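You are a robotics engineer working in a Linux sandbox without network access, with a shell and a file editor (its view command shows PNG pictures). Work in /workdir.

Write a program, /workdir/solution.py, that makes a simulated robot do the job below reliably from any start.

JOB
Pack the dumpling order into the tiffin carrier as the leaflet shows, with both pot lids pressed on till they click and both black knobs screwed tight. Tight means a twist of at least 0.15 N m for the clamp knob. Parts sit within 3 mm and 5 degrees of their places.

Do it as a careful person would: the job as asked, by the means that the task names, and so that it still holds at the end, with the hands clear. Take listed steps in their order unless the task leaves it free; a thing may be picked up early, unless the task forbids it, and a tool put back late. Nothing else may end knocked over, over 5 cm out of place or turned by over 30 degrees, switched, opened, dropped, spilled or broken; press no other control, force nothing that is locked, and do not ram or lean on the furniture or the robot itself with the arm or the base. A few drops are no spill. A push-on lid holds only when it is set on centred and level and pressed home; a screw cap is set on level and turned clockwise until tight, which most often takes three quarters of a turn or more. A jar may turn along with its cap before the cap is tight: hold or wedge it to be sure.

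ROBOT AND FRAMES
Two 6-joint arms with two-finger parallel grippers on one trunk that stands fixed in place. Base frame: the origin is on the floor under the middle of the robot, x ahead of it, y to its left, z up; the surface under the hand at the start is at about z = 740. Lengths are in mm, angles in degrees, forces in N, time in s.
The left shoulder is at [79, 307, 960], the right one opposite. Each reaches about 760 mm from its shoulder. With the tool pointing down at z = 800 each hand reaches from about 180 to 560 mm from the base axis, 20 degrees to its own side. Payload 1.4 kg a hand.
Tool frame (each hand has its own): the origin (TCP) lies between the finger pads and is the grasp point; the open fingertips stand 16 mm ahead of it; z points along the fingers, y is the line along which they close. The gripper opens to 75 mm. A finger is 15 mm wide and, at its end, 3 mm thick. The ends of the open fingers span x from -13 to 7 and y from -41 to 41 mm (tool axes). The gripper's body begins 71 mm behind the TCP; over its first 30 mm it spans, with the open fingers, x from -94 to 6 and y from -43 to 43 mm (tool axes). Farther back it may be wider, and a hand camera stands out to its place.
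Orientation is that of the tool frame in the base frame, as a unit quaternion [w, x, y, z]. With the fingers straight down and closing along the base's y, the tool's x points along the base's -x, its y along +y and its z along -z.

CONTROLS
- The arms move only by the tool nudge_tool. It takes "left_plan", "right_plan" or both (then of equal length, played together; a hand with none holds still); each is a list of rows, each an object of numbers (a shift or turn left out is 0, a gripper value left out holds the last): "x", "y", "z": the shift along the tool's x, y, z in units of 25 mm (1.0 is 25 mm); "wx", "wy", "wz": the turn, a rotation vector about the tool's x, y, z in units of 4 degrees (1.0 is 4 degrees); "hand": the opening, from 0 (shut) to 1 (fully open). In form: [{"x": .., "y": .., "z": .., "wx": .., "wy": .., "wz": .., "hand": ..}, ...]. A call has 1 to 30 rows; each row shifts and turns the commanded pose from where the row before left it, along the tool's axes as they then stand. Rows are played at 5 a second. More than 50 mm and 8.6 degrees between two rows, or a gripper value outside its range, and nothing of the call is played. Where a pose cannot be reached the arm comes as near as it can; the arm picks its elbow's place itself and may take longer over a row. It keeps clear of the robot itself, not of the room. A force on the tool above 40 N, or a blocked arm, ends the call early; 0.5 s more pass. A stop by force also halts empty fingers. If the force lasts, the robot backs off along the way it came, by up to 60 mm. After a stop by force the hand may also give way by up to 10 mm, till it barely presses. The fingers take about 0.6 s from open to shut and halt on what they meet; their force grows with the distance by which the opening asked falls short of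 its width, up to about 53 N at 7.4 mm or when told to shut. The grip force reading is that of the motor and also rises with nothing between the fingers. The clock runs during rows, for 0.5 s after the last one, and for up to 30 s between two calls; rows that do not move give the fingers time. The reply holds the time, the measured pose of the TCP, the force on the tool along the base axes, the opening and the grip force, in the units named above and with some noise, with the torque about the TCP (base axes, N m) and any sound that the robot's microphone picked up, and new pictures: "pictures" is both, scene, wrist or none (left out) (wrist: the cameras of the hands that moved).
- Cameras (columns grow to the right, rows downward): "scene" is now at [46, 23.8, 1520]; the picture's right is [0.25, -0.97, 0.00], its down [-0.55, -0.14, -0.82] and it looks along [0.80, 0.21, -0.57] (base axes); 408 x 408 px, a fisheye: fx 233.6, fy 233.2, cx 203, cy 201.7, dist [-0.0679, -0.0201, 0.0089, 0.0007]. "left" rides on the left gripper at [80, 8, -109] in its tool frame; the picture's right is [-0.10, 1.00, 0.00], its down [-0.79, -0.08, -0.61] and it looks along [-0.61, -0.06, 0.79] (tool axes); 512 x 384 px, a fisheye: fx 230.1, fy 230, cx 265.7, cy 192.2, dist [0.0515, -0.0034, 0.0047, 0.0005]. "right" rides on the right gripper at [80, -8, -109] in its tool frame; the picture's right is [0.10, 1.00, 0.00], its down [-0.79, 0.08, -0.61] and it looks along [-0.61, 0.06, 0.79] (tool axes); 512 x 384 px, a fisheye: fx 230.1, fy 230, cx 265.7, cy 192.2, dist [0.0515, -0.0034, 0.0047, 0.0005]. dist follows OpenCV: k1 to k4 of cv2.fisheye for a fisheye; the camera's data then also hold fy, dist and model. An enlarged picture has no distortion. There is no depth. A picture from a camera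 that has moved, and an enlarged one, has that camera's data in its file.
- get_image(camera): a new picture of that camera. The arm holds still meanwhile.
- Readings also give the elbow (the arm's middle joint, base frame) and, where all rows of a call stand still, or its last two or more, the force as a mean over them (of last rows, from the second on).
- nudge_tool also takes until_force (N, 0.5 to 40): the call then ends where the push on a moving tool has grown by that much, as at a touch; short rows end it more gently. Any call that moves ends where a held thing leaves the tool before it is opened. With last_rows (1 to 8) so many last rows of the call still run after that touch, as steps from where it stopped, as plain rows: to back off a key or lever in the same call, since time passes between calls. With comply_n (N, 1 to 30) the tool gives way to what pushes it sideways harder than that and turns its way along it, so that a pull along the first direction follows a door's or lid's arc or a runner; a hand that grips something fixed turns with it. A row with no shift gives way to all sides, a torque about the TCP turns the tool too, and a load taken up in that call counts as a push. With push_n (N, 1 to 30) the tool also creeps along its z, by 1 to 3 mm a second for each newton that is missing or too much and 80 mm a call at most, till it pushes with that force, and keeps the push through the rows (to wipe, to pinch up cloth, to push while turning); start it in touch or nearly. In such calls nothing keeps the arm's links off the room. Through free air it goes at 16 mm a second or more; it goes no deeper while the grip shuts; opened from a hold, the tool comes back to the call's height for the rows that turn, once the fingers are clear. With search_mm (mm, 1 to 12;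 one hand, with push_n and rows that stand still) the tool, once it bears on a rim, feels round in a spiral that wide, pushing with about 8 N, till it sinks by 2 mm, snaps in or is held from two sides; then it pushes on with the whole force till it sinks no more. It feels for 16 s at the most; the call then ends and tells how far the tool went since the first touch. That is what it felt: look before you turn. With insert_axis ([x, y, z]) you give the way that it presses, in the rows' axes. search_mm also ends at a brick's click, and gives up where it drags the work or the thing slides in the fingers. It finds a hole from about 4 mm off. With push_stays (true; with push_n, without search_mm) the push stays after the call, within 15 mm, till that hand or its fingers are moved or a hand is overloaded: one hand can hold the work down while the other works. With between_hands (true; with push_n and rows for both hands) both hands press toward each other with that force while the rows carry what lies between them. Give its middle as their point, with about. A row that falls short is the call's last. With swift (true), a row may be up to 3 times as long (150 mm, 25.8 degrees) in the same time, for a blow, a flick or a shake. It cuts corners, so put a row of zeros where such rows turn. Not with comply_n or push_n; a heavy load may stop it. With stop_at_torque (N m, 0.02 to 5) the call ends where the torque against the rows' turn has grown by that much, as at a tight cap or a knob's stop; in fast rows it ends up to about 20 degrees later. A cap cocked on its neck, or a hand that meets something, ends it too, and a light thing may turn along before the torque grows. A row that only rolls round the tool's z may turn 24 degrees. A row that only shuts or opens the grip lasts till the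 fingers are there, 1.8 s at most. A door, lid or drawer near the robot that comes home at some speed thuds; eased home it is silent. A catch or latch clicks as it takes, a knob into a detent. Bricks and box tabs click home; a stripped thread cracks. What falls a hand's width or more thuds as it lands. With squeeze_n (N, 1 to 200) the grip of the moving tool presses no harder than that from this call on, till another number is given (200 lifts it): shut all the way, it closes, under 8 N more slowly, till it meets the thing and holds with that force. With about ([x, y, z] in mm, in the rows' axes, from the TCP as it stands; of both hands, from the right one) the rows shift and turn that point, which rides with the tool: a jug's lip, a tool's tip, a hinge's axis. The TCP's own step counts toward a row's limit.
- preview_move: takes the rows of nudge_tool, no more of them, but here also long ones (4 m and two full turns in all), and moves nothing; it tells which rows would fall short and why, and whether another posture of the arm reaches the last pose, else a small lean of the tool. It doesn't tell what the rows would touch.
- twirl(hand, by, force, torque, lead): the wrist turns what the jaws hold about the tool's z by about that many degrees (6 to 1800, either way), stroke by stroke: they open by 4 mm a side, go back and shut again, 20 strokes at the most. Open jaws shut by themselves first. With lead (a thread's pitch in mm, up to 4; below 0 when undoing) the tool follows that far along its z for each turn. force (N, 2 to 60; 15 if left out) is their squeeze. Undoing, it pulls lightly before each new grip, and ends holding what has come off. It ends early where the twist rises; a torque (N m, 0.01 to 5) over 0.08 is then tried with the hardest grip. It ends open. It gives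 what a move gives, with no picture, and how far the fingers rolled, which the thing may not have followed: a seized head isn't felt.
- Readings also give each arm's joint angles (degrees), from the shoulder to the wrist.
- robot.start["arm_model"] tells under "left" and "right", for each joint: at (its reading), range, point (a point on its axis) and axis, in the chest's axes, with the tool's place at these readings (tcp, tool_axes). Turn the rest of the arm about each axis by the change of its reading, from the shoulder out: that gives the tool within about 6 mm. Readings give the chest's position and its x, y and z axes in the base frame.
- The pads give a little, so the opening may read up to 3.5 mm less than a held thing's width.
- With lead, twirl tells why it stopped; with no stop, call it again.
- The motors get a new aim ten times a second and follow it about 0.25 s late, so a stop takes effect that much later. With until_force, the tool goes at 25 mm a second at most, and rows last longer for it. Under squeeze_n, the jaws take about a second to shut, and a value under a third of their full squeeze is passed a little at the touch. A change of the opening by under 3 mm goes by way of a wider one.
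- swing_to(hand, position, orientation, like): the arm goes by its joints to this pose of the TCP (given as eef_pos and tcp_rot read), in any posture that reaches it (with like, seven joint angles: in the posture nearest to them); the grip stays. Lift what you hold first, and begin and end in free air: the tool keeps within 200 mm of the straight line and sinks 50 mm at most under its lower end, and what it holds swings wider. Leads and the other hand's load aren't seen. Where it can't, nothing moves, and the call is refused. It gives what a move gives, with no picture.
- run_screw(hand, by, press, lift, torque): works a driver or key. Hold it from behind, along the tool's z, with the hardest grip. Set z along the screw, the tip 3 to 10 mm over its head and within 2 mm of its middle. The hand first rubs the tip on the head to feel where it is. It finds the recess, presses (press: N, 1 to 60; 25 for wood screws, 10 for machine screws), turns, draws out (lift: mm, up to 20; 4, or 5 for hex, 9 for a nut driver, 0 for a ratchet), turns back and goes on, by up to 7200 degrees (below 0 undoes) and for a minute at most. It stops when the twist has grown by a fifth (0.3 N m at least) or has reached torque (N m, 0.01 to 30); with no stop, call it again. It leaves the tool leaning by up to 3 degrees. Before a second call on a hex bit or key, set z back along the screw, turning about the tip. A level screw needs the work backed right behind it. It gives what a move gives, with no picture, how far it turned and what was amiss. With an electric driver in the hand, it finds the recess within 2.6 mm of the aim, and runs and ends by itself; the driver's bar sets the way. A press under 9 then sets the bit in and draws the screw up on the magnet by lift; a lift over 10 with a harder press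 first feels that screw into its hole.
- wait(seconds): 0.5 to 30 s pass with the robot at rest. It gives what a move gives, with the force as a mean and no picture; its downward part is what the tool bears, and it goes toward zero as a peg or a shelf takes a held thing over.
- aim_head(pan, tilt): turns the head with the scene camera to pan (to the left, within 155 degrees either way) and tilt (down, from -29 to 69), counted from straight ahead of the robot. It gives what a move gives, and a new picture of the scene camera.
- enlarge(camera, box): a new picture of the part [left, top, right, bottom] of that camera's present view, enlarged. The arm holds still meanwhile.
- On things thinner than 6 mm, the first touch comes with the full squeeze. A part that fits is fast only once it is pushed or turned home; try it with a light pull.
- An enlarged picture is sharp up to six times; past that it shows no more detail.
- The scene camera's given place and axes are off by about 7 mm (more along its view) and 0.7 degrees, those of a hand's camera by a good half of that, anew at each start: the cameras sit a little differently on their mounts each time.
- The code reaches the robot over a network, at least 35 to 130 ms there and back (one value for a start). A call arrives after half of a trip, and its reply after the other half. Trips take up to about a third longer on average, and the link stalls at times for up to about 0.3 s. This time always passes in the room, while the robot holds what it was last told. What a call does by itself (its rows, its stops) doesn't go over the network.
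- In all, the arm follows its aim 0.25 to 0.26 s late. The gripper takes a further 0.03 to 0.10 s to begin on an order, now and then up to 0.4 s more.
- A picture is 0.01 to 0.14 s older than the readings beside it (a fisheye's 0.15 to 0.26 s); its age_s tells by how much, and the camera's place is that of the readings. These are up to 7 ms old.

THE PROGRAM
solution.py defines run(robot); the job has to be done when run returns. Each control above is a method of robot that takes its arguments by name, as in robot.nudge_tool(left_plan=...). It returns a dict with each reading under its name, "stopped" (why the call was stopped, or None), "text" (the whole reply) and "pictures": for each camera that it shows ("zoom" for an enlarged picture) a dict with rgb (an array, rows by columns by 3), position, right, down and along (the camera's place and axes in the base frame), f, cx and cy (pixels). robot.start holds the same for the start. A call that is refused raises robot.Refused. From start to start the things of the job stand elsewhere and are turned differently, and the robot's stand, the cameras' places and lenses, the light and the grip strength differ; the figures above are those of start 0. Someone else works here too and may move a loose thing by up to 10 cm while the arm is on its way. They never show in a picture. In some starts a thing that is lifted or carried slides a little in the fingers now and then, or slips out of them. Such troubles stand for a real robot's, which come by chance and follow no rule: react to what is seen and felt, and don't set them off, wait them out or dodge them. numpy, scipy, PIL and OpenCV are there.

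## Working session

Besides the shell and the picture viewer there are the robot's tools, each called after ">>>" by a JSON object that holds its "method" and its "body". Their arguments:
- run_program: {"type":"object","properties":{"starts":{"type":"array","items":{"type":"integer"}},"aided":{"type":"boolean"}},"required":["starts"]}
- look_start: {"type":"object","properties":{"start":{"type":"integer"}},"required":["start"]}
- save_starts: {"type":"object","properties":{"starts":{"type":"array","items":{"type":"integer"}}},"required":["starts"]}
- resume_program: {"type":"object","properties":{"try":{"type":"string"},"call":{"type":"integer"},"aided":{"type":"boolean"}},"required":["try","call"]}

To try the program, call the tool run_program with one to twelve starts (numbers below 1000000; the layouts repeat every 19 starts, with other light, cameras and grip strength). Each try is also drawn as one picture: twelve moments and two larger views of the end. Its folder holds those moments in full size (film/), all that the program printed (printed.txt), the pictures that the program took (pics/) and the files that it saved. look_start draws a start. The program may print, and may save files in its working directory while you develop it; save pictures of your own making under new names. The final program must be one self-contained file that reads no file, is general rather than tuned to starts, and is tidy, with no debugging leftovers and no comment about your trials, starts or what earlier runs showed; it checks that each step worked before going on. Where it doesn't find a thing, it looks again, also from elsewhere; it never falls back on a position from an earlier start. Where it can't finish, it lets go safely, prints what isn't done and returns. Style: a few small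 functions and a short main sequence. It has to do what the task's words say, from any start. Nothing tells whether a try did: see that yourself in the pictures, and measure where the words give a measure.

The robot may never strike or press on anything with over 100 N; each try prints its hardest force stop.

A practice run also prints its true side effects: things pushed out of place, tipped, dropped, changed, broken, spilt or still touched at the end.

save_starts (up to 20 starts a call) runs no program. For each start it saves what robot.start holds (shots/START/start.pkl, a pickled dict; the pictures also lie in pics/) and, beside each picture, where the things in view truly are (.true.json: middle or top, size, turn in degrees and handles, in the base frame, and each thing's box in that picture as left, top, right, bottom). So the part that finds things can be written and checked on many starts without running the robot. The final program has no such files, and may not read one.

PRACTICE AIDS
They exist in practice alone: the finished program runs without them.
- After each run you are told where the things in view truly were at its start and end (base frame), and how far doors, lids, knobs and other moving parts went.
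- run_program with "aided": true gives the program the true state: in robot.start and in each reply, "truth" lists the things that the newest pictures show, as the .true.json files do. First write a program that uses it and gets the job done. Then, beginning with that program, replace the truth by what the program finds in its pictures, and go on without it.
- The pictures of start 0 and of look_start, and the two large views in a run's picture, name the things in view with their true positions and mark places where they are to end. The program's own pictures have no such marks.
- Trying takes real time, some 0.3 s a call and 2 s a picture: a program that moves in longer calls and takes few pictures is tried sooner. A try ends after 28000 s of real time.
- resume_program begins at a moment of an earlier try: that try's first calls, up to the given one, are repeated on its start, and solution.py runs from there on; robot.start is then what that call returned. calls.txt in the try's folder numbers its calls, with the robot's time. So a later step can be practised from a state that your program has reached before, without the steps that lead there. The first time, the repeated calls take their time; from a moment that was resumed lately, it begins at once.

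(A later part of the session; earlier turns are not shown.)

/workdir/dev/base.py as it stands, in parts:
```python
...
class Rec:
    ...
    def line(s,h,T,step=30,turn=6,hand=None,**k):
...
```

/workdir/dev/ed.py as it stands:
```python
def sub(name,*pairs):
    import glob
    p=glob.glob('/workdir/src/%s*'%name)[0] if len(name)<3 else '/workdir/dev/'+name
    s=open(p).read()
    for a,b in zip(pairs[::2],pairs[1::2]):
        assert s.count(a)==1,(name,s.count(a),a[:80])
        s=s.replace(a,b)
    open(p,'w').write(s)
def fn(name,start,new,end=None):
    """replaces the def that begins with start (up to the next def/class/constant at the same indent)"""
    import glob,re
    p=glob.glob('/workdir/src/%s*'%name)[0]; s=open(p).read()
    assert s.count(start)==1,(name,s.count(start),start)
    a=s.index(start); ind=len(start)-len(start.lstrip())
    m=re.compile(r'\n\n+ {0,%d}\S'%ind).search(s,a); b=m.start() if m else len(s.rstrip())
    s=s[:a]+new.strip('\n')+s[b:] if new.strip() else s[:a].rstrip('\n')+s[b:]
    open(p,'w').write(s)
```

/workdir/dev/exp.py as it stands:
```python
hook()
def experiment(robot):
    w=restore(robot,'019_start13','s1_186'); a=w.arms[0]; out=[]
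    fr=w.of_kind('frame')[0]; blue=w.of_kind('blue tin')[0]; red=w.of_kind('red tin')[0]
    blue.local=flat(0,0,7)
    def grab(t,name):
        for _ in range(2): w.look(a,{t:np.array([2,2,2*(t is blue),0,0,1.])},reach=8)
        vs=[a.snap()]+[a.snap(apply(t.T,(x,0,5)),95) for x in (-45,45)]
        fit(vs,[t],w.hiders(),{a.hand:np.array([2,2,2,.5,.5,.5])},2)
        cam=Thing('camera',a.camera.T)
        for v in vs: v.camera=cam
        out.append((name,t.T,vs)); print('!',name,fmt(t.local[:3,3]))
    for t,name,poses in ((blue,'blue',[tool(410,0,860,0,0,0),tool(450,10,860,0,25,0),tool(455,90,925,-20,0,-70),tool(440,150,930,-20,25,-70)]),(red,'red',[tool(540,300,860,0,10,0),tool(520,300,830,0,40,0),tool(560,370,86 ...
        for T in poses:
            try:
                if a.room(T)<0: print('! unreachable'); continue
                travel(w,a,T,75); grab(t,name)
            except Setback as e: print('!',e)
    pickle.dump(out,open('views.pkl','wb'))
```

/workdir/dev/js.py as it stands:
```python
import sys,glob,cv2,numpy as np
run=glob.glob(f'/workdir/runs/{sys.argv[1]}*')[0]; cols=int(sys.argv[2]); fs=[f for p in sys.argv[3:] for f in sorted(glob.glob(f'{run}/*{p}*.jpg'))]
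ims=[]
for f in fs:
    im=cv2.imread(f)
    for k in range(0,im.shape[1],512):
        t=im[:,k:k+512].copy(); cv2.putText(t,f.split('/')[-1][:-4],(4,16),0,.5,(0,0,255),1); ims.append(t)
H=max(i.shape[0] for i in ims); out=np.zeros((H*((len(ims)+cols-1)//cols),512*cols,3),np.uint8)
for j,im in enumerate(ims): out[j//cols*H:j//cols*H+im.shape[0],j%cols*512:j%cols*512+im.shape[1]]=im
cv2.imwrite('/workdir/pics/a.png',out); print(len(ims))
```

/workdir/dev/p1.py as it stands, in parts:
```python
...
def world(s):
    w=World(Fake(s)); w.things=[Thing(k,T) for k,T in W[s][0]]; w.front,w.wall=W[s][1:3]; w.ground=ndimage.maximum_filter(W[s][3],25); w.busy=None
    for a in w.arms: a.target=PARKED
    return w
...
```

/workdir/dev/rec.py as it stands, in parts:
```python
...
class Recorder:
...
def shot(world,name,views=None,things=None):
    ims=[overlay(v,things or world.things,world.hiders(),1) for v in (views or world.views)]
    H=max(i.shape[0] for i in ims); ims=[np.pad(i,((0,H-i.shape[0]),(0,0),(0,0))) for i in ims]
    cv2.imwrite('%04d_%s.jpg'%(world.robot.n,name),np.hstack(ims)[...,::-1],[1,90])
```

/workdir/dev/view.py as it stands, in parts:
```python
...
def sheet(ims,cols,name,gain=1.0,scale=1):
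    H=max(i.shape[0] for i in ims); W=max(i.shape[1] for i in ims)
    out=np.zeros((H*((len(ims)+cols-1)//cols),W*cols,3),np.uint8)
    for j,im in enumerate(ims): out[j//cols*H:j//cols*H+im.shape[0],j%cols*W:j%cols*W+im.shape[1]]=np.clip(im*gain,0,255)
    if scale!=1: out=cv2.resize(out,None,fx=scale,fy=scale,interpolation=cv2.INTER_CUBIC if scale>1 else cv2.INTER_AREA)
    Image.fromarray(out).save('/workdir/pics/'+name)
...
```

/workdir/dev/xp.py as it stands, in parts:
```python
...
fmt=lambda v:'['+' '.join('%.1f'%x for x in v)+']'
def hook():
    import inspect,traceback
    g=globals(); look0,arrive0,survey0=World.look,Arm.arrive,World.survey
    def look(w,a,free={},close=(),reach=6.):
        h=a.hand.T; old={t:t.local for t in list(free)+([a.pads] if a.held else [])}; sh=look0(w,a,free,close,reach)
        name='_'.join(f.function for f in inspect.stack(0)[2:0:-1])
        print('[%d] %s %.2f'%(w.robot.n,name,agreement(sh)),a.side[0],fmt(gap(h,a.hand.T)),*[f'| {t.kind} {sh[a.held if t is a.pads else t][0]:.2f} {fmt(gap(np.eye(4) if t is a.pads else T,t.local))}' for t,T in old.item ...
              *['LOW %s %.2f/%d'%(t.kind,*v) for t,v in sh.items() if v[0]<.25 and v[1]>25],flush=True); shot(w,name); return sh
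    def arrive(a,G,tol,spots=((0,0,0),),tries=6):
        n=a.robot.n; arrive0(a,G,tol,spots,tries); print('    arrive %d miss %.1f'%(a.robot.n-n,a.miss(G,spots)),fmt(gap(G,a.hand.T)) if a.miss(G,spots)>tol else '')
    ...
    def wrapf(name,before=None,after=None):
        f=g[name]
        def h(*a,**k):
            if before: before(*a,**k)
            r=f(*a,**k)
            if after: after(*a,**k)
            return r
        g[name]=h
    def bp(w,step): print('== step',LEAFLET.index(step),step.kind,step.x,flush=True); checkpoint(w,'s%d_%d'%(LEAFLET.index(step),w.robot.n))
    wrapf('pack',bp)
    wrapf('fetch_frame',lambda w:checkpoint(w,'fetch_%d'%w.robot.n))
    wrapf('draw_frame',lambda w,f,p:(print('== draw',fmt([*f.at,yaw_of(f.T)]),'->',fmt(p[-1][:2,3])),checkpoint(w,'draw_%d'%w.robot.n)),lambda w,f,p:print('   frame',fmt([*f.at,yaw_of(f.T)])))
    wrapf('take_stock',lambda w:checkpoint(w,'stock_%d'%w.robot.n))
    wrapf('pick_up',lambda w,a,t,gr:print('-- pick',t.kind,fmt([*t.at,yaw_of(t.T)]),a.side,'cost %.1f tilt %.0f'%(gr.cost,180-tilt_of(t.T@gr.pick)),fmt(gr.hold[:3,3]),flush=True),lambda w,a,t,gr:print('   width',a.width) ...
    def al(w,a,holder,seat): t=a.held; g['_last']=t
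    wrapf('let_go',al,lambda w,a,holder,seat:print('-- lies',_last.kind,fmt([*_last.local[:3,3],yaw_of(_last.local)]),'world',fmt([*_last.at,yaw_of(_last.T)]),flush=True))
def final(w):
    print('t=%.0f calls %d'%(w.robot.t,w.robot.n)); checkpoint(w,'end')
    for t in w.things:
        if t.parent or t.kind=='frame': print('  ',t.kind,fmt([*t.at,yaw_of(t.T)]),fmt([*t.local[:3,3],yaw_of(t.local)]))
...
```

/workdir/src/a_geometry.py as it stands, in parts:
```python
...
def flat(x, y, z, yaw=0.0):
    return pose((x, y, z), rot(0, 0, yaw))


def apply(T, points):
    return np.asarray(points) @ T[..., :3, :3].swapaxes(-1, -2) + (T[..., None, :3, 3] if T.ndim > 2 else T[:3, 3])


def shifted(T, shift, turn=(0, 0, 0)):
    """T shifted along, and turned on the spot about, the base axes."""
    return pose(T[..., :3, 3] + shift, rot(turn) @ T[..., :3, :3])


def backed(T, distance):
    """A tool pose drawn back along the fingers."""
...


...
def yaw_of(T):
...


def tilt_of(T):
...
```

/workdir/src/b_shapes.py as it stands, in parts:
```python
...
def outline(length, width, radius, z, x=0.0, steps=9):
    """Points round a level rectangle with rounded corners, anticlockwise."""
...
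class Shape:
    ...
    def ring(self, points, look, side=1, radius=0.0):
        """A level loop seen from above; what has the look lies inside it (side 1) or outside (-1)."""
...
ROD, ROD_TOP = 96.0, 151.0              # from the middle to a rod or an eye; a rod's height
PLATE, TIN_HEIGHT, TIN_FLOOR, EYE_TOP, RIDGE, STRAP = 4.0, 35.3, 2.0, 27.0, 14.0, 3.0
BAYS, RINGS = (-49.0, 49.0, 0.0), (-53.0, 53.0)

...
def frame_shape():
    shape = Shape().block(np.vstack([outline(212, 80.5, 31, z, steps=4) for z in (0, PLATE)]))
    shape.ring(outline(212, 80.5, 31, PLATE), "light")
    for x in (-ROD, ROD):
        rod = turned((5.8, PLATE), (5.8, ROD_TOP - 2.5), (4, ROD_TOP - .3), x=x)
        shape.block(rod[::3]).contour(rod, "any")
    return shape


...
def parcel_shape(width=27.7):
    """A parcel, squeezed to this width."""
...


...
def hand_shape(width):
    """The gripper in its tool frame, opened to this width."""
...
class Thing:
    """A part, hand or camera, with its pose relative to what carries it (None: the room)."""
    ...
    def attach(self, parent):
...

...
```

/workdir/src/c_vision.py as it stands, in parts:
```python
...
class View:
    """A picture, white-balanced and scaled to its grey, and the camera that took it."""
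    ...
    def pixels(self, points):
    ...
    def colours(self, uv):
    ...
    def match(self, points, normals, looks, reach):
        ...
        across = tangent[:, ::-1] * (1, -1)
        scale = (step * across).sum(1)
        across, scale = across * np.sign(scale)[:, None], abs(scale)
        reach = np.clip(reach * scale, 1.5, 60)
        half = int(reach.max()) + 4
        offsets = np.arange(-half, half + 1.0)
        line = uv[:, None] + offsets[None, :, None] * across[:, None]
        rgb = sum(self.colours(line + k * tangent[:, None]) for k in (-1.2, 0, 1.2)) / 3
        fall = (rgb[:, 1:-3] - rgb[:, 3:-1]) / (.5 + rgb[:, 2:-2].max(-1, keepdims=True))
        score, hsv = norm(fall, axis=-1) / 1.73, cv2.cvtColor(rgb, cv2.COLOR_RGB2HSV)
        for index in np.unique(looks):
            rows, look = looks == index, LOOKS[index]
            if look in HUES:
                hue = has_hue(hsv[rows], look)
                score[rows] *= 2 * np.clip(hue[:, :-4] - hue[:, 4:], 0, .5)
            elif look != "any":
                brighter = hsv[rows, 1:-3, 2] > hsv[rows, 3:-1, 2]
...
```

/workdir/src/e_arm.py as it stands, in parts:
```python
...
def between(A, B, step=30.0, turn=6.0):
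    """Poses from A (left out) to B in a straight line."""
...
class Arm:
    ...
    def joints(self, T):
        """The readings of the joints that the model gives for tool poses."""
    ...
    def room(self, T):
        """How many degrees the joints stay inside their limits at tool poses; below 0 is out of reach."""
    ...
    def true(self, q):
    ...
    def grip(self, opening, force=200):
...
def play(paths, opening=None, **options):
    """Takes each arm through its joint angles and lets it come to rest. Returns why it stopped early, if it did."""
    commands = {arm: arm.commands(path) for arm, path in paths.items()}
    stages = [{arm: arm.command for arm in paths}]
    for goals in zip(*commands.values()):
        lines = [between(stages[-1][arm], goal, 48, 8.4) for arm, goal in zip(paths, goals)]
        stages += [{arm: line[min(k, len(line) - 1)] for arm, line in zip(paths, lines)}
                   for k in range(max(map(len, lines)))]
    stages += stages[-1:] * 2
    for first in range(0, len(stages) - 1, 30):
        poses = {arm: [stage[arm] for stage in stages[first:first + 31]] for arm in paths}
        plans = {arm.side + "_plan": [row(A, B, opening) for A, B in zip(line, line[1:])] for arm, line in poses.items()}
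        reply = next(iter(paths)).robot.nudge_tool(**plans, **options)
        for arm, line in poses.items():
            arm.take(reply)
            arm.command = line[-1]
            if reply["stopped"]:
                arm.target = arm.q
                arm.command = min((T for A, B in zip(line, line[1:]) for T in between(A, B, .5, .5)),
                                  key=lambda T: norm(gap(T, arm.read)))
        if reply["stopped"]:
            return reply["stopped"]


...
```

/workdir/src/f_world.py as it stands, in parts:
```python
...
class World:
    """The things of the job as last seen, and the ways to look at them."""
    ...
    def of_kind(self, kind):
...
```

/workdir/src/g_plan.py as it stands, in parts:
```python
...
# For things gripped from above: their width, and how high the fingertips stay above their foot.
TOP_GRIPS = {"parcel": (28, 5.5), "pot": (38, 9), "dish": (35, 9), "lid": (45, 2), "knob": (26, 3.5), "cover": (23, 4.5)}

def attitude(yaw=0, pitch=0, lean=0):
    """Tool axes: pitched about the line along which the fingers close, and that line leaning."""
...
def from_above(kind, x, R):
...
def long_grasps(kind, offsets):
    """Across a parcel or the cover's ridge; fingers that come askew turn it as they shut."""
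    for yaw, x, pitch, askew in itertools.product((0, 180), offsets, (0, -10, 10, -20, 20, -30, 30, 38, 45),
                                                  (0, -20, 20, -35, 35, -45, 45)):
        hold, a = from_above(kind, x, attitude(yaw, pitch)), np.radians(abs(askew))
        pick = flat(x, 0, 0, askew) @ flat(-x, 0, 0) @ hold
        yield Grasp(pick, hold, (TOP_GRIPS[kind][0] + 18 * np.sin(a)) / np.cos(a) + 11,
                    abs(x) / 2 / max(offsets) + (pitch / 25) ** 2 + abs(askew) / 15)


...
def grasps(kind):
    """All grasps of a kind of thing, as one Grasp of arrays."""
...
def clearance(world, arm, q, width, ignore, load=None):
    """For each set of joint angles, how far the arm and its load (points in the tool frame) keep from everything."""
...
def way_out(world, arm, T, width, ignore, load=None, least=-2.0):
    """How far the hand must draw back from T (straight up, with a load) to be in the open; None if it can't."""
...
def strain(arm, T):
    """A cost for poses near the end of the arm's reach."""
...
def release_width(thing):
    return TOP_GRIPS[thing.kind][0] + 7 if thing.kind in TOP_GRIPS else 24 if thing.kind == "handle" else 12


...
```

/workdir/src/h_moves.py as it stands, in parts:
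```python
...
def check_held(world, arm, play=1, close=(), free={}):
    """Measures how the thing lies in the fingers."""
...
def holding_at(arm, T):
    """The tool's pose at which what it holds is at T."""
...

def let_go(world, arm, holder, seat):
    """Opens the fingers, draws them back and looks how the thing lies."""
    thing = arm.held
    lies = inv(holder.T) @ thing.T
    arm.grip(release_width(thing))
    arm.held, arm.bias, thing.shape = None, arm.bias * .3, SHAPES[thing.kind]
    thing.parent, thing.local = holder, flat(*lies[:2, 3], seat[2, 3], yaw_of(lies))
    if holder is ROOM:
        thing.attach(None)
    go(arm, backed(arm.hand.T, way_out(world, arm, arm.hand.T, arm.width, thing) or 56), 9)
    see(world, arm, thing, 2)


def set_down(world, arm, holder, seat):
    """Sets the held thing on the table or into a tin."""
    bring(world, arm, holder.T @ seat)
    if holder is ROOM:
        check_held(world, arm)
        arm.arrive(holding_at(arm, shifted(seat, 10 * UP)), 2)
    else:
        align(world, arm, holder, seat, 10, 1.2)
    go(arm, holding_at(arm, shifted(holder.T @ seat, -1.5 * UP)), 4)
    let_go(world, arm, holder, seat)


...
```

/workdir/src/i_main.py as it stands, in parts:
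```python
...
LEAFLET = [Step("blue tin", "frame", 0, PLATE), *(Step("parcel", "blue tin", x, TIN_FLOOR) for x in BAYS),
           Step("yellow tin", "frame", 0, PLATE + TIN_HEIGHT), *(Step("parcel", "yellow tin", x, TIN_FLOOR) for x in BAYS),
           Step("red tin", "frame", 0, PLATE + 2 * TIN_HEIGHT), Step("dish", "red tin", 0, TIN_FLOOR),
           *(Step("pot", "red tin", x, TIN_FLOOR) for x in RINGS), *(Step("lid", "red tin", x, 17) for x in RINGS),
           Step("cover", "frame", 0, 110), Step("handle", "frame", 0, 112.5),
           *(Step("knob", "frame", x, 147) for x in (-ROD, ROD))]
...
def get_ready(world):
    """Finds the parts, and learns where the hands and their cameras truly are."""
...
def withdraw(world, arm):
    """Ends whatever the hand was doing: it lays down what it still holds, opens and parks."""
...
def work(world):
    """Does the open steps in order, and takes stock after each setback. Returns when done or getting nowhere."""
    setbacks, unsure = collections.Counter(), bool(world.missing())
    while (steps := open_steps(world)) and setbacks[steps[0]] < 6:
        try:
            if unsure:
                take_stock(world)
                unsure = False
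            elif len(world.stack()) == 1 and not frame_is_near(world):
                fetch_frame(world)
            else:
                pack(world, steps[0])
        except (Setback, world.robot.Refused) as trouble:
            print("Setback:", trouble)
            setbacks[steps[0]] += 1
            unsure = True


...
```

View /workdir/pics/a.png

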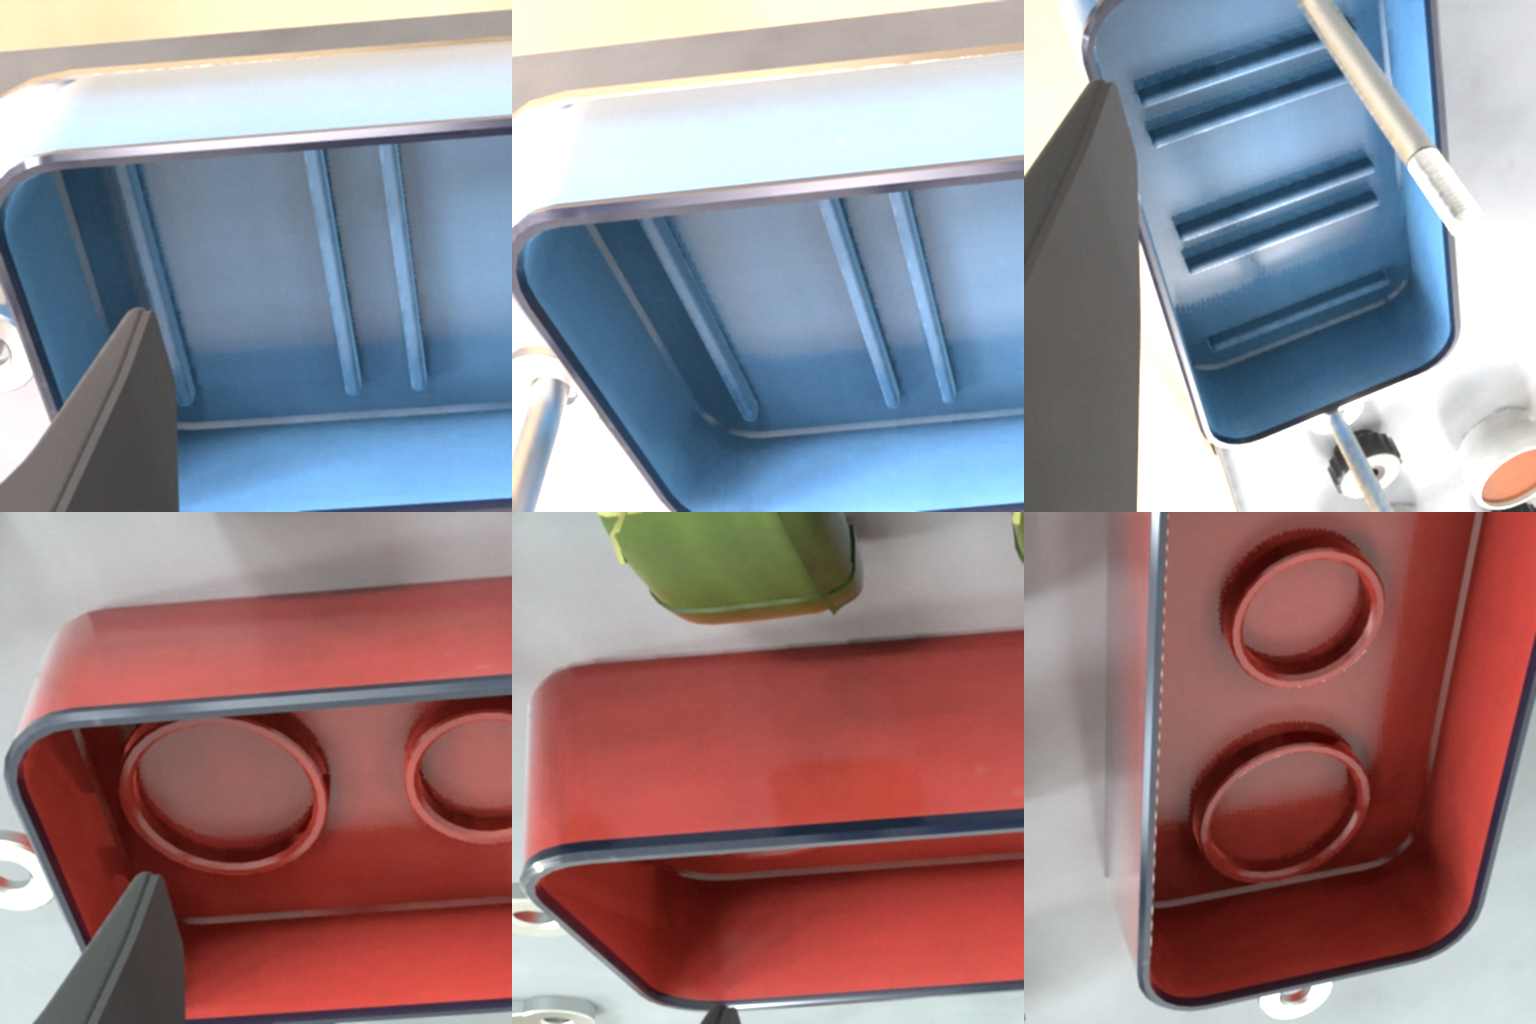

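```bash
cd /workdir/dev; cat > g1.py <<'EOF'
from load import *
V=pickle.load(open('/workdir/runs/020_start13/views.pkl','rb'))
def rect(i,k,z,x0,x1,y0,y1,s=7,g=200):
    name,T,vs=V[i]; v=vs[k]
    X,Y=np.meshgrid(np.arange(x0,x1,1/s),np.arange(y0,y1,1/s))
    im=np.clip(v.colours(v.pixels(apply(T,np.dstack([X,Y,X*0+z]))))*g,0,255).astype(np.uint8).copy()
    for x in range(int(np.ceil(x0/5))*5,int(x1),5):
        u=int((x-x0)*s); cv2.line(im,(u,0),(u,14 if x%10==0 else 7),(255,255,0)); cv2.line(im,(u,im.shape[0]//2-3),(u,im.shape[0]//2+3),(255,255,0))
        if x%10==0: cv2.putText(im,str(x),(u-10,26),0,.4,(255,255,0))
    for y in range(int(np.ceil(y0/10))*10,int(y1),10):
        u=int((y-y0)*s); cv2.line(im,(0,u),(10,u),(255,255,0)); cv2.putText(im,str(y),(12,u+4),0,.4,(255,255,0))
    return im
ims=[rect(0,1,3,-85,15,-40,10),rect(3,1,3,-85,15,-40,10),rect(4,1,3,-85,15,-30,20),rect(6,1,3,-85,15,-25,25)]
sheet(ims,2,'a.png')
EOF
python3 g1.py
```

```text
(no output)
```

View /workdir/pics/a.png

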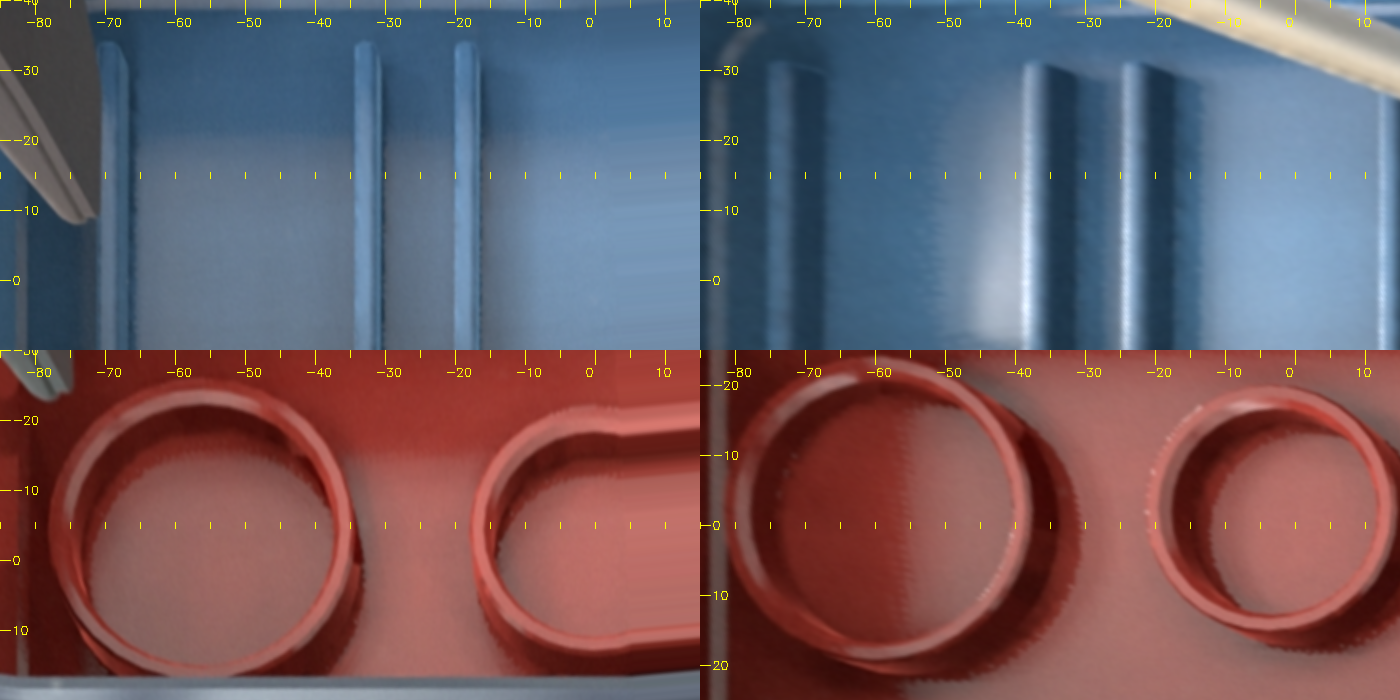

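```bash
cd /workdir/runs; sed -n '/== step 0/,$p' 019_start10/log.txt | grep -vE "arrive|reach_for|follow_up" | cut -c1-150 | awk 'NR>9' | head -64
```

```text
[211] thread_check_held 0.68 l [-0.2 -0.5 1.1 0.1 -0.0 -0.0] | pads 0.81 [-0.9 -1.0 1.4 0.2 -1.0 0.6]
[213] thread_check_held 0.69 l [0.9 -1.4 -0.4 -0.1 0.2 -0.2] | pads 0.81 [-0.9 -1.0 1.4 0.2 -1.1 0.6]
[215] thread_check_held 0.77 l [0.4 -0.0 -0.2 -0.1 0.0 -0.1] | pads 0.79 [-0.9 -1.0 1.2 0.3 -1.1 0.6]
[217] thread_check_held 0.76 l [-0.2 -0.1 0.3 0.0 0.1 -0.0] | pads 0.79 [-1.0 -1.2 0.7 0.5 -1.1 0.5]
[220] let_go_see 0.79 l [1.7 -0.7 -2.1 -0.2 -0.2 -0.2] | blue tin 0.92 [-1.5 -3.3 0.0 -0.0 0.0 -0.4]
-- lies blue tin [-0.9 -2.5 4.0 -0.3] world [415.6 0.3 744.0 90.4]
Setback: the blue tin is not in its place
[233] survey 19 {}
== step 0 blue tin 0
-- pick blue tin [415.1 0.6 744.0 90.3] left cost 0.4 tilt 10 [-1.6 41.0 26.4]
[244] pick_up_check_held 0.67 l [-2.7 -0.8 -1.5 -0.2 -0.1 0.2] | pads 0.81 [-0.0 -0.8 -0.5 0.1 0.4 0.4]
   width 2.7
[246] align_check_held 0.66 l [0.6 0.1 0.2 0.1 0.0 0.2] | pads 0.82 [-0.0 -0.8 -0.6 0.2 0.3 0.5]
[254] align_check_held 0.76 l [-1.8 -0.1 1.4 0.4 -0.0 -0.4] | pads 0.75 [-0.2 -0.5 -1.1 0.1 0.0 0.3]
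[262] align_check_held 0.76 l [0.1 0.0 -0.1 -0.0 -0.0 0.1] | pads 0.72 [-0.2 -0.6 -1.1 0.1 -0.0 0.3]
[267] thread_check_held 0.71 l [-0.1 0.3 0.6 -0.2 0.0 0.1] | pads 0.72 [-0.2 -0.5 -1.1 0.2 0.0 0.2]
[269] thread_check_held 0.71 l [0.6 0.8 1.3 0.1 0.3 0.2] | pads 0.75 [-0.0 -0.8 -0.8 0.3 0.3 0.5]
[271] thread_check_held 0.68 l [3.0 -0.1 -1.0 -0.2 0.0 -0.3] | pads 0.79 [0.0 -1.1 -1.0 0.4 0.4 0.5]
[273] thread_check_held 0.74 l [0.2 0.3 0.5 -0.0 -0.0 -0.0] | pads 0.81 [-0.0 -1.0 -1.1 0.5 0.3 0.6]
[275] thread_check_held 0.72 l [-0.3 0.0 0.2 0.1 -0.0 -0.1] | pads 0.81 [-0.1 -1.0 -1.3 0.6 0.5 0.4]
[278] let_go_see 0.76 l [-0.9 -2.1 -2.1 -0.1 -0.1 -0.2] | blue tin 0.86 [-1.3 -0.7 0.0 -0.0 0.0 0.1]
-- lies blue tin [-1.1 -2.3 4.0 -0.1] world [415.2 0.2 744.0 90.8]
Setback: the blue tin is not in its place
[291] survey 19 {}
== step 0 blue tin 0
-- pick blue tin [414.9 0.4 744.0 90.5] left cost 0.4 tilt 10 [-1.6 41.0 26.4]
[304] pick_up_check_held 0.66 l [-2.7 0.2 -1.3 -0.2 -0.1 0.1] | pads 0.83 [1.4 -0.9 -1.5 0.1 0.3 0.3]
   width 2.7
[306] align_check_held 0.68 l [0.4 -0.7 -0.2 0.0 0.2 0.0] | pads 0.83 [1.5 -1.2 -1.7 0.1 0.3 0.4]
[316] align_check_held 0.76 l [-1.2 0.3 1.9 0.4 -0.1 0.0] | pads 0.73 [1.3 -0.5 -1.8 0.0 -0.2 0.3]
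[325] align_check_held 0.74 l [-0.1 -0.3 -0.1 -0.1 0.0 -0.1] | pads 0.72 [1.3 -0.4 -1.7 -0.0 -0.2 0.3]
[330] thread_check_held 0.74 l [0.1 0.0 0.8 -0.1 0.1 0.1] | pads 0.74 [1.3 -0.5 -1.8 0.0 -0.1 0.3]
[332] thread_check_held 0.72 l [0.6 0.5 1.0 0.0 0.1 0.1] | pads 0.80 [1.4 -0.7 -1.5 0.1 0.2 0.4]
[334] thread_check_held 0.69 l [0.5 0.3 0.3 -0.0 0.1 -0.0] | pads 0.78 [1.6 -1.1 -1.4 0.2 0.2 0.6]
[336] thread_check_held 0.74 l [0.3 -0.3 -0.3 -0.0 0.1 -0.1] | pads 0.80 [1.5 -1.2 -1.8 0.3 0.2 0.6]
[338] thread_check_held 0.72 l [-0.1 0.1 0.5 0.1 -0.1 0.1] | pads 0.79 [1.5 -1.2 -2.0 0.4 0.3 0.5]
[341] let_go_see 0.74 l [0.1 -1.6 -3.3 -0.3 -0.2 -0.5] | blue tin 0.85 [-1.4 -2.1 0.0 -0.0 0.0 -0.3]
-- lies blue tin [-0.6 -0.6 4.0 -0.1] world [414.9 0.3 744.0 90.6]
== step 1 parcel -49.0
-- pick parcel [433.9 -176.2 740.0 34.1] right cost 0.2 tilt 10 [1.9 0.0 22.5]
[352] pick_up_check_held 0.70 r [-0.5 1.9 -1.1 -0.1 0.0 0.3] | pads 0.98 [-1.2 -0.2 -0.7 0.0 2.4 0.2]
   width 22.4
[354] align_check_held 0.74 r [0.2 0.3 0.5 -0.1 -0.3 -0.2] | pads 0.93 [-0.1 -0.4 -2.1 0.0 2.7 0.1]
[361] align_check_held 0.67 r [1.1 -0.9 0.1 -0.1 -0.2 -0.2] | pads 0.29 [1.2 -0.1 -1.7 0.0 3.6 0.2]
Setback: the parcel has slipped
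[364] withdraw_check_held 0.75 r [-1.0 0.7 -0.1 0.1 0.1 0.1] | pads 0.98 [-0.2 -0.7 -3.3 0.1 5.7 0.3]
[366] set_down_check_held 0.67 r [0.0 0.5 -1.1 -0.1 -0.1 0.3] | pads 1.00 [-1.3 -0.4 -2.3 0.0 6.4 0.3] LOW parcel 0.11/44 LOW parcel 0.08/48 LOW pot 0
[371] let_go_see 0.66 r [-0.3 0.6 0.1 -0.1 0.2 -0.1] | parcel 0.91 [-1.0 -0.3 -0.0 -0.0 0.0 0.1] LOW parcel 0.11/45 LOW parcel 0.08/51
-- lies parcel [459.7 -143.5 740.0 45.2] world [459.7 -143.5 740.0 45.2]
[384] survey 19 {}
== step 1 parcel -49.0
-- pick parcel [459.9 -142.7 740.0 46.0] right cost 0.2 tilt 10 [1.9 0.0 22.5]
[393] pick_up_check_held 0.71 r [-0.4 1.4 0.0 0.4 0.0 0.4] | pads 1.00 [0.0 -0.2 -1.6 0.0 2.6 0.1]
   width 22.1
[395] align_check_held 0.75 r [0.1 0.1 0.7 -0.2 -0.2 -0.3] | pads 0.98 [1.3 -0.5 -3.1 0.1 2.5 0.1]
[400] align_check_held 0.68 r [0.4 -0.1 -0.1 -0.0 -0.2 -0.0] | pads 0.33 [2.1 -0.0 -2.6 0.0 3.0 0.2]
Setback: the parcel has slipped
[403] withdraw_check_held 0.73 r [-0.1 0.3 -0.5 -0.0 0.0 -0.0] | pads 1.00 [1.3 -0.5 -4.5 0.1 5.0 0.0]
[405] set_down_check_held 0.65 r [-0.6 1.5 -0.8 -0.3 0.2 0.2] | pads 1.00 [0.1 -0.4 -3.2 0.1 5.3 0.2] LOW parcel 0.13/46 LOW parcel 0.04/53 LOW parcel
[410] let_go_see 0.61 r [0.2 -0.2 0.2 0.1 0.1 -0.1] | parcel 0.87 [-0.5 -0.6 -0.0 -0.0 0.0 0.3] LOW parcel 0.04/47 LOW parcel 0.13/54 LOW parcel 0.08/
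-- lies parcel [459.3 -146.5 740.0 45.4] world [459.3 -146.5 740.0 45.4]
[423] survey 19 {}
== step 1 parcel -49.0
-- pick parcel [459.2 -145.9 740.0 46.2] right cost 0.2 tilt 10 [1.9 0.0 22.5]
```

```bash
cd /workdir/dev; sed -n '/\[423\]/,$p' ../runs/019_start10/log.txt | grep -E "lies|Setb|pick |let_go|align" | cut -c1-130 | tail -14; python3 js.py 019_start10 3 0220 0354 0361 0366 0400 049[0-9]_let 05[0-2]?_let
```

```text
[477] align_check_held 0.74 r [-0.3 0.4 1.4 -0.0 0.0 0.1] | pads 0.93 [-0.3 0.0 -4.1 -0.0 2.8 0.1]
[479] align_check_held 0.69 r [0.7 -0.6 0.0 0.0 -0.3 -0.1] | pads 0.47 [0.8 0.4 -3.1 -0.1 3.4 0.2]
[483] align_check_held 0.67 r [0.1 -0.4 -0.0 0.1 0.0 0.1] | pads 0.41 [1.0 0.5 -2.9 -0.1 3.5 0.2]
[487] let_go_see 0.71 r [-1.6 1.9 0.2 -0.0 0.1 0.2] | parcel 0.64 [-0.5 -3.6 0.0 -0.0 -0.0 -0.9]
-- lies parcel [-49.0 -4.8 2.0 -90.6] world [419.4 -48.0 746.0 -0.0]
Setback: the parcel is not in its place
-- pick parcel [478.9 338.4 740.0 -0.8] left cost 0.0 tilt 0 [0.0 0.0 21.5]
Setback: no room to set the parcel down
[521] let_go_see 0.65 l [-0.2 -0.1 0.0 0.0 0.0 -0.0] | parcel 0.79 [-0.1 -0.6 -0.0 -0.0 0.0 -0.5]
-- lies parcel [458.9 348.6 740.0 -0.6] world [458.9 348.6 740.0 -0.6]
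-- pick parcel [459.6 349.0 740.0 -1.2] left cost 0.0 tilt 0 [0.0 0.0 21.5]
Setback: no room to set the parcel down
[552] let_go_see 0.67 l [0.1 -0.2 -0.0 0.1 0.0 0.1] | parcel 0.84 [-0.2 -0.3 -0.0 0.0 -0.0 -0.5]
-- lies parcel [457.4 347.2 740.0 -0.5] world [457.4 347.2 740.0 -0.5]
6
```

View /workdir/pics/a.png

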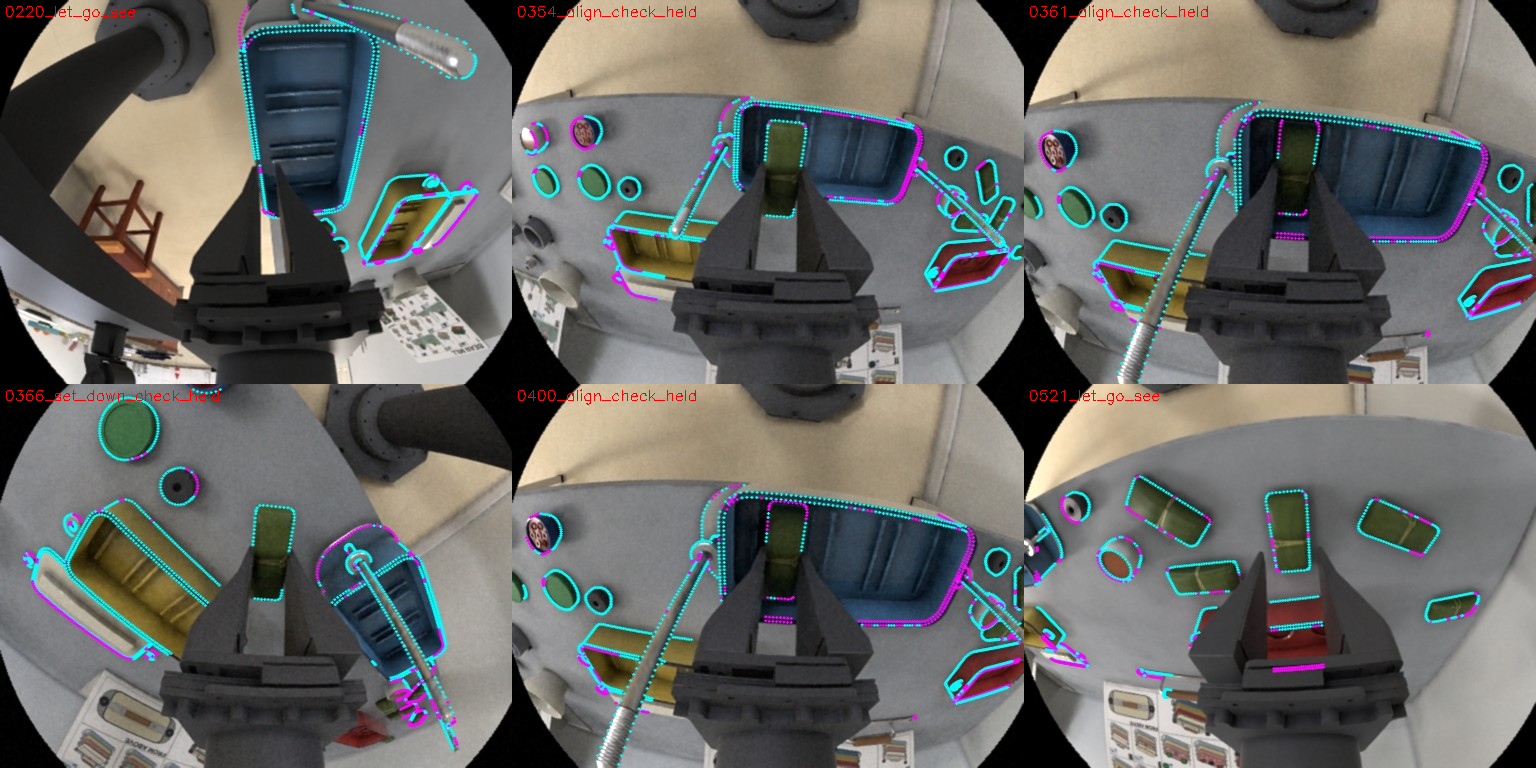

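```bash
cd /workdir/dev; sed -n '/== step 1/,$p' ../runs/019_start2/log.txt | grep -E "lies|Setb|pick |let_go|survey|width" | cut -c1-170; ls ../runs/019_start2/*.pkl | xargs -n1 basename | tr '\n' ' '; cat > d1.py <<'EOF'
from load import *
def ld(run,name):
    w=pickle.load(open(glob.glob(f'/workdir/runs/{run}*/{name}.pkl')[0],'rb')); return w
def why(w,arm,thing,T,tool,opening,hold):
    s=thing.T; thing.T=T; poses=backed(T@tool,np.arange(0,120,8.)); q=arm.joints(poses)
    r=(arm.room(poses).min(),clearance(w,arm,q,opening,thing).round(1)); thing.T=s; return r
if __name__=='__main__':
  for run in ('019_start10','019_start2'):
    w=ld(run,'end'); t=[t for t in w.of_kind('parcel') if t.parent][0]; print(run,fmt(t.local[:3,3]),yaw_of(t.local))
    G=grasps('parcel')
    for a in w.arms:
        c=G.cost+strain(a,t.T@G.pick)
        for g in np.argsort(c)[:4]:
            print(a.side,'%.1f'%c[g],fmt(G.hold[g][:3,3]),'%.0f'%(180-tilt_of(G.hold[g])),*why(w,a,t,t.T,G.pick[g],G.opening[g],G.hold[g]))
EOF
python3 d1.py
```

```text
-- pick parcel [404.1 226.5 740.0 15.6] left cost 0.2 tilt 10 [1.9 0.0 22.5]
   width 22.1
Setback: the parcel has slipped
[246] let_go_see 0.72 l [0.7 0.5 0.0 -0.2 -0.2 -0.0] | parcel 0.60 [1.0 1.5 -0.0 0.0 -0.0 0.7]
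-- lies parcel [448.4 49.6 740.0 -89.3] world [448.4 49.6 740.0 -89.3]
[259] survey 19 {}
-- pick parcel [387.8 298.5 740.0 179.8] left cost 0.2 tilt 10 [-1.9 0.0 22.5]
   width 23.0
[284] let_go_see 0.67 l [-1.7 -1.2 -0.9 0.1 -0.2 -0.2] | parcel 0.77 [1.2 -1.6 0.0 0.0 0.0 -0.5]
-- lies parcel [-48.9 -4.8 2.0 -90.6] world [358.6 47.7 746.0 179.3]
Setback: the parcel is not in its place
[298] survey 19 {}
-- pick parcel [358.3 48.0 746.0 179.7] left cost 1.5 tilt 10 [-1.9 0.0 22.5]
Setback: stopped in row 7 (left hand): the held thing left the tool; the commanded pose is now the measured one
[322] survey 19 {} new parcel [365.6 50.8 742.0 169.8]
Setback: no parcel can be brought
[332] survey 19 {}
Setback: no parcel can be brought
[342] survey 19 {}
Setback: no parcel can be brought
calls.pkl draw_116.pkl end.pkl fetch_30.pkl s0_137.pkl s1_220.pkl s1_259.pkl s1_298.pkl s1_322.pkl s1_332.pkl s1_342.pkl stock_236.pkl stock_284.pkl stock_308.pkl stock_322.pkl stock_332.pkl 019_start10 [-49.0 -4.8 2.0] -90.59028935882432
left 0.2 [-1.9 0.0 22.5] 10 9.874820909297569 [-3.2 -2.9 -2.4 -2.2 -1.8 -1.4 -0.7  0.9  2.9  4.9  7.5 10.1 11.9 14.5 16.7]
left 0.6 [-3.8 0.0 22.9] 20 29.206681597286106 [-3.3 -2.8 -2.7 -2.7 -2.4 -2.3 -0.2  1.1  3.6  6.2  8.5 11.1 14.6 18.8 23.7]
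left 0.7 [-15.9 0.0 22.5] 10 13.327077466004312 [-2.9 -3.3 -2.9 -2.3 -2.  -1.7 -1.2 -0.7  2.4  4.5  7.2  9.8 12.  15.1 18.5]
left 0.7 [12.1 0.0 22.5] 10 4.496023346395376 [-2.8 -2.9 -2.6 -2.3 -2.  -1.5 -1.8 -1.4  0.6  3.3  5.9  8.5 11.2 13.9 16.7]
right 0.0 [0.0 0.0 21.5] 0 16.568006091289888 [-2.8 -2.8 -2.8 -2.5 -2.3 -2.  -1.8  1.   1.1  3.7  6.6  9.9 11.5 14.5 16.8]
right 0.2 [-1.9 0.0 22.5] 10 32.99756648090801 [-3.2 -2.9 -2.4 -2.2 -1.8 -1.4 -0.7  0.9  2.9  4.9  7.5 10.1 11.9 14.5 16.7]
right 0.2 [1.9 0.0 22.5] 10 -13.285312527211417 [ 1.   4.3  7.3  8.7  9.9 11.3 12.6 13.9 15.3 16.6 18.8 19.9 20.9 24.  21.9]
right 0.5 [-14.0 0.0 21.5] 0 19.03987671268122 [-3.1 -3.1 -3.1 -2.4 -2.1 -1.9 -1.7 -1.4  0.7  3.3  5.9  8.5 11.1 13.6 16.5]Traceback (most recent call last):
  File "/workdir/dev/d1.py", line 9, in <module>
    w=ld(run,'end'); t=[t for t in w.of_kind('parcel') if t.parent][0]; print(run,fmt(t.local[:3,3]),yaw_of(t.local))
                       ~~~~~~~~~~~~~~~~~~~~~~~~~~~~~~~~~~~~~~~~~~~~^^^
IndexError: list index out of range
```

```bash
cd /workdir/dev; python3 - <<'EOF'
from ed import *
sub('b','= 4.0, 35.3, 2.0, 27.0, 14.0, 3.0','= 7.2, 35.3, 3.0, 27.0, 14.0, 3.0','(-49.0, 49.0, 0.0), (-53.0, 53.0)','(-49.5, 49.5, 0.0), (-55.0, 55.0)',
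 'shape.ring(outline(212, 80.5, 31, PLATE), "light")','shape.ring(outline(212, 80.5, 31, 4), "light")')
sub('c','/ (.5 + rgb[:, 2:-2].max(-1, keepdims=True))','/ (.25 + 1.25 * rgb[:, 2:-2].max(-1, keepdims=True))')
sub('g','"parcel": (28, 5.5)','"parcel": (28, 7.5)',
 '''    for yaw, x, pitch, askew in itertools.product((0, 180), offsets, (0, -10, 10, -20, 20, -30, 30, 38, 45),
                                                  (0, -20, 20, -35, 35, -45, 45)):
        hold, a = from_above(kind, x, attitude(yaw, pitch)), np.radians(abs(askew))
        pick = flat(x, 0, 0, askew) @ flat(-x, 0, 0) @ hold
        yield Grasp(pick, hold, (TOP_GRIPS[kind][0] + 18 * np.sin(a)) / np.cos(a) + 11,
                    abs(x) / 2 / max(offsets) + (pitch / 25) ** 2 + abs(askew) / 15)''',
 '''    manners = [(askew, 0, 11) for askew in (0, -20, 20, -35, 35, -45, 45)] + [(0, lean, 5) for lean in (0, -7, 7)]
    for yaw, x, pitch, (askew, lean, spare) in itertools.product(
            (0, 180), offsets, (0, -10, 10, -20, 20, -30, 30, 38, 45), manners):
        hold, a = from_above(kind, x, attitude(yaw, pitch)), np.radians(abs(askew))
        pick = flat(x, 0, 0, askew) @ flat(-x, 0, 0) @ from_above(kind, x, attitude(yaw, pitch, lean))
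        yield Grasp(pick, hold, (TOP_GRIPS[kind][0] + 18 * np.sin(a)) / np.cos(a) + spare,
                    abs(x) / 2 / max(offsets) + (pitch / 25) ** 2 + abs(askew) / 15 + abs(lean) / 4 + (11 - spare) / 4)''',
 '''    return TOP_GRIPS[thing.kind][0] + 7 if''','''    return TOP_GRIPS[thing.kind][0] + 5 if''')
sub('e','''                arm.target = arm.q
                arm.command = min((T for A, B in zip(line, line[1:]) for T in between(A, B, .5, .5)),
                                  key=lambda T: norm(gap(T, arm.read)))''','''                arm.target, arm.command = arm.q, arm.read''')
fn('h','def let_go','''def let_go(world, arm, holder, seat):
    """Opens the fingers and draws them back; should they meet something as they open, it tries a little higher."""
    thing = arm.held
    for _ in range(3):
        if arm.grip(release_width(thing)) > release_width(thing) - 2:
            break
        arm.grip(0, GRIPS.get(thing.kind, TIN_GRIP)[0])
        go(arm, shifted(arm.true(arm.target), 2.5 * UP))
    arm.held, arm.bias, thing.shape = None, arm.bias * .3, SHAPES[thing.kind]
    thing.parent, thing.local = None if holder is ROOM else holder, seat
    go(arm, backed(arm.hand.T, way_out(world, arm, arm.hand.T, arm.width, thing) or 56), 9)


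def is_home(world, arm, thing):
    """Whether a thing that the rods or a pot centre has gone all the way down."""
    seat, spots = thing.local, thing.shape.corners * (1, 1, 0)
    close = [(apply(thing.T, (0, 0, 10)), 2.4 * thing.shape.size)]
    share, _ = world.look(arm, {thing: np.array([.7, .7, 3, 2, 2, .5 * bool(thing.shape.period)])}, close)[thing]
    proud, thing.local = (apply(thing.local, spots)[:, 2] - seat[2, 3]).max(), seat
    return share > .4 and proud < 3.5''')
sub('h','''    go(arm, holding_at(arm, shifted(holder.T @ seat, -1.5 * UP)), 4)
    let_go(world, arm, holder, seat)
''','''    go(arm, holding_at(arm, holder.T @ seat), 4)
    thing = arm.held
    let_go(world, arm, holder, seat)
    see(world, arm, thing, 2.5)
''','''        check_held(world, arm)
    let_go(world, arm, frame, seat)
''','''        check_held(world, arm)
    let_go(world, arm, frame, seat)
    if not is_home(world, arm, thing):
        thing.attach(None)
''')
sub('xp.py',"shot(w,name); return sh","shot(w,name); dump(w,a,name); return sh",
 "    def al(w,a,holder,seat): t=a.held; g['_last']=t\n    wrapf('let_go',al,","    def al(w,a,holder,seat): t=a.held; g['_last']=t\n    wrapf('set_down',al,",
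 "def hook():\n","""def dump(w,a,name):
    vs=[({**{k:x for k,x in v.picture.items() if k!='rgb'},'png':cv2.imencode('.png',v.picture['rgb'])[1]},v.camera.T,v.camera is w.head) for v in w.views if hasattr(v,'picture')]
    pickle.dump(dict(views=vs,things=[(t.kind,t.T,t is a.held,t.parent.kind if t.parent else None) for t in w.things],arms=[([p.T for p in b.parts],b.width,b is a) for b in w.arms]),open('%04d_%s.look'%(w.robot.n,name),'wb'))
def undump(f):
    d=pickle.load(open(f,'rb')); parts=[]; things=[]
    for Ts,width,me in d['arms']:
        ps=[Thing('part',T) for T in Ts]
        for p,sh in zip(ps,(FOREARM_SHAPE,WRIST_SHAPE,hand_shape(round(width)))): p.shape,p.margin=sh,1.5
        parts+=ps
        if me: hand,wd=ps[2],width
    for k,T,held,par in d['things']:
        t=Thing(k,T,hand if held else None); t.held,t.par=held,par; things.append(t)
        if held and k=='parcel': t.shape=parcel_shape(wd+.5)
    views=[View({**p,'rgb':cv2.imdecode(p['png'],1)},Thing('camera',T,None if sc else hand)) for p,T,sc in d['views']]
    return views,things,things+parts,hand
def hook():
    v0=View.__init__
    def vi(s,p,c): v0(s,p,c); s.picture=p
    View.__init__=vi
""")
sub('xp.py',"    wrapf('take_stock'","""    ih=g['is_home']
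    def ih2(w,a,t): r=ih(w,a,t); print('-- home',t.kind,r); return r
    g['is_home']=ih2
    wrapf('take_stock'""")
open('exp.py','w').write('''hook()
def experiment(robot):
    del LEAFLET[12:]
    w=World(Recorder(robot)); get_ready(w); work(w)
    for a in w.arms: withdraw(w,a)
    final(w)
''')
EOF
sed -i 's/setbacks\[steps\[0\]\] < 6/setbacks[steps[0]] < 4/' ../src/i_main.py; python3 -c "from load import *"; df -h /workdir | tail -1
```

```text
/dev/vda        252G  3.4G   78G   5% /
```

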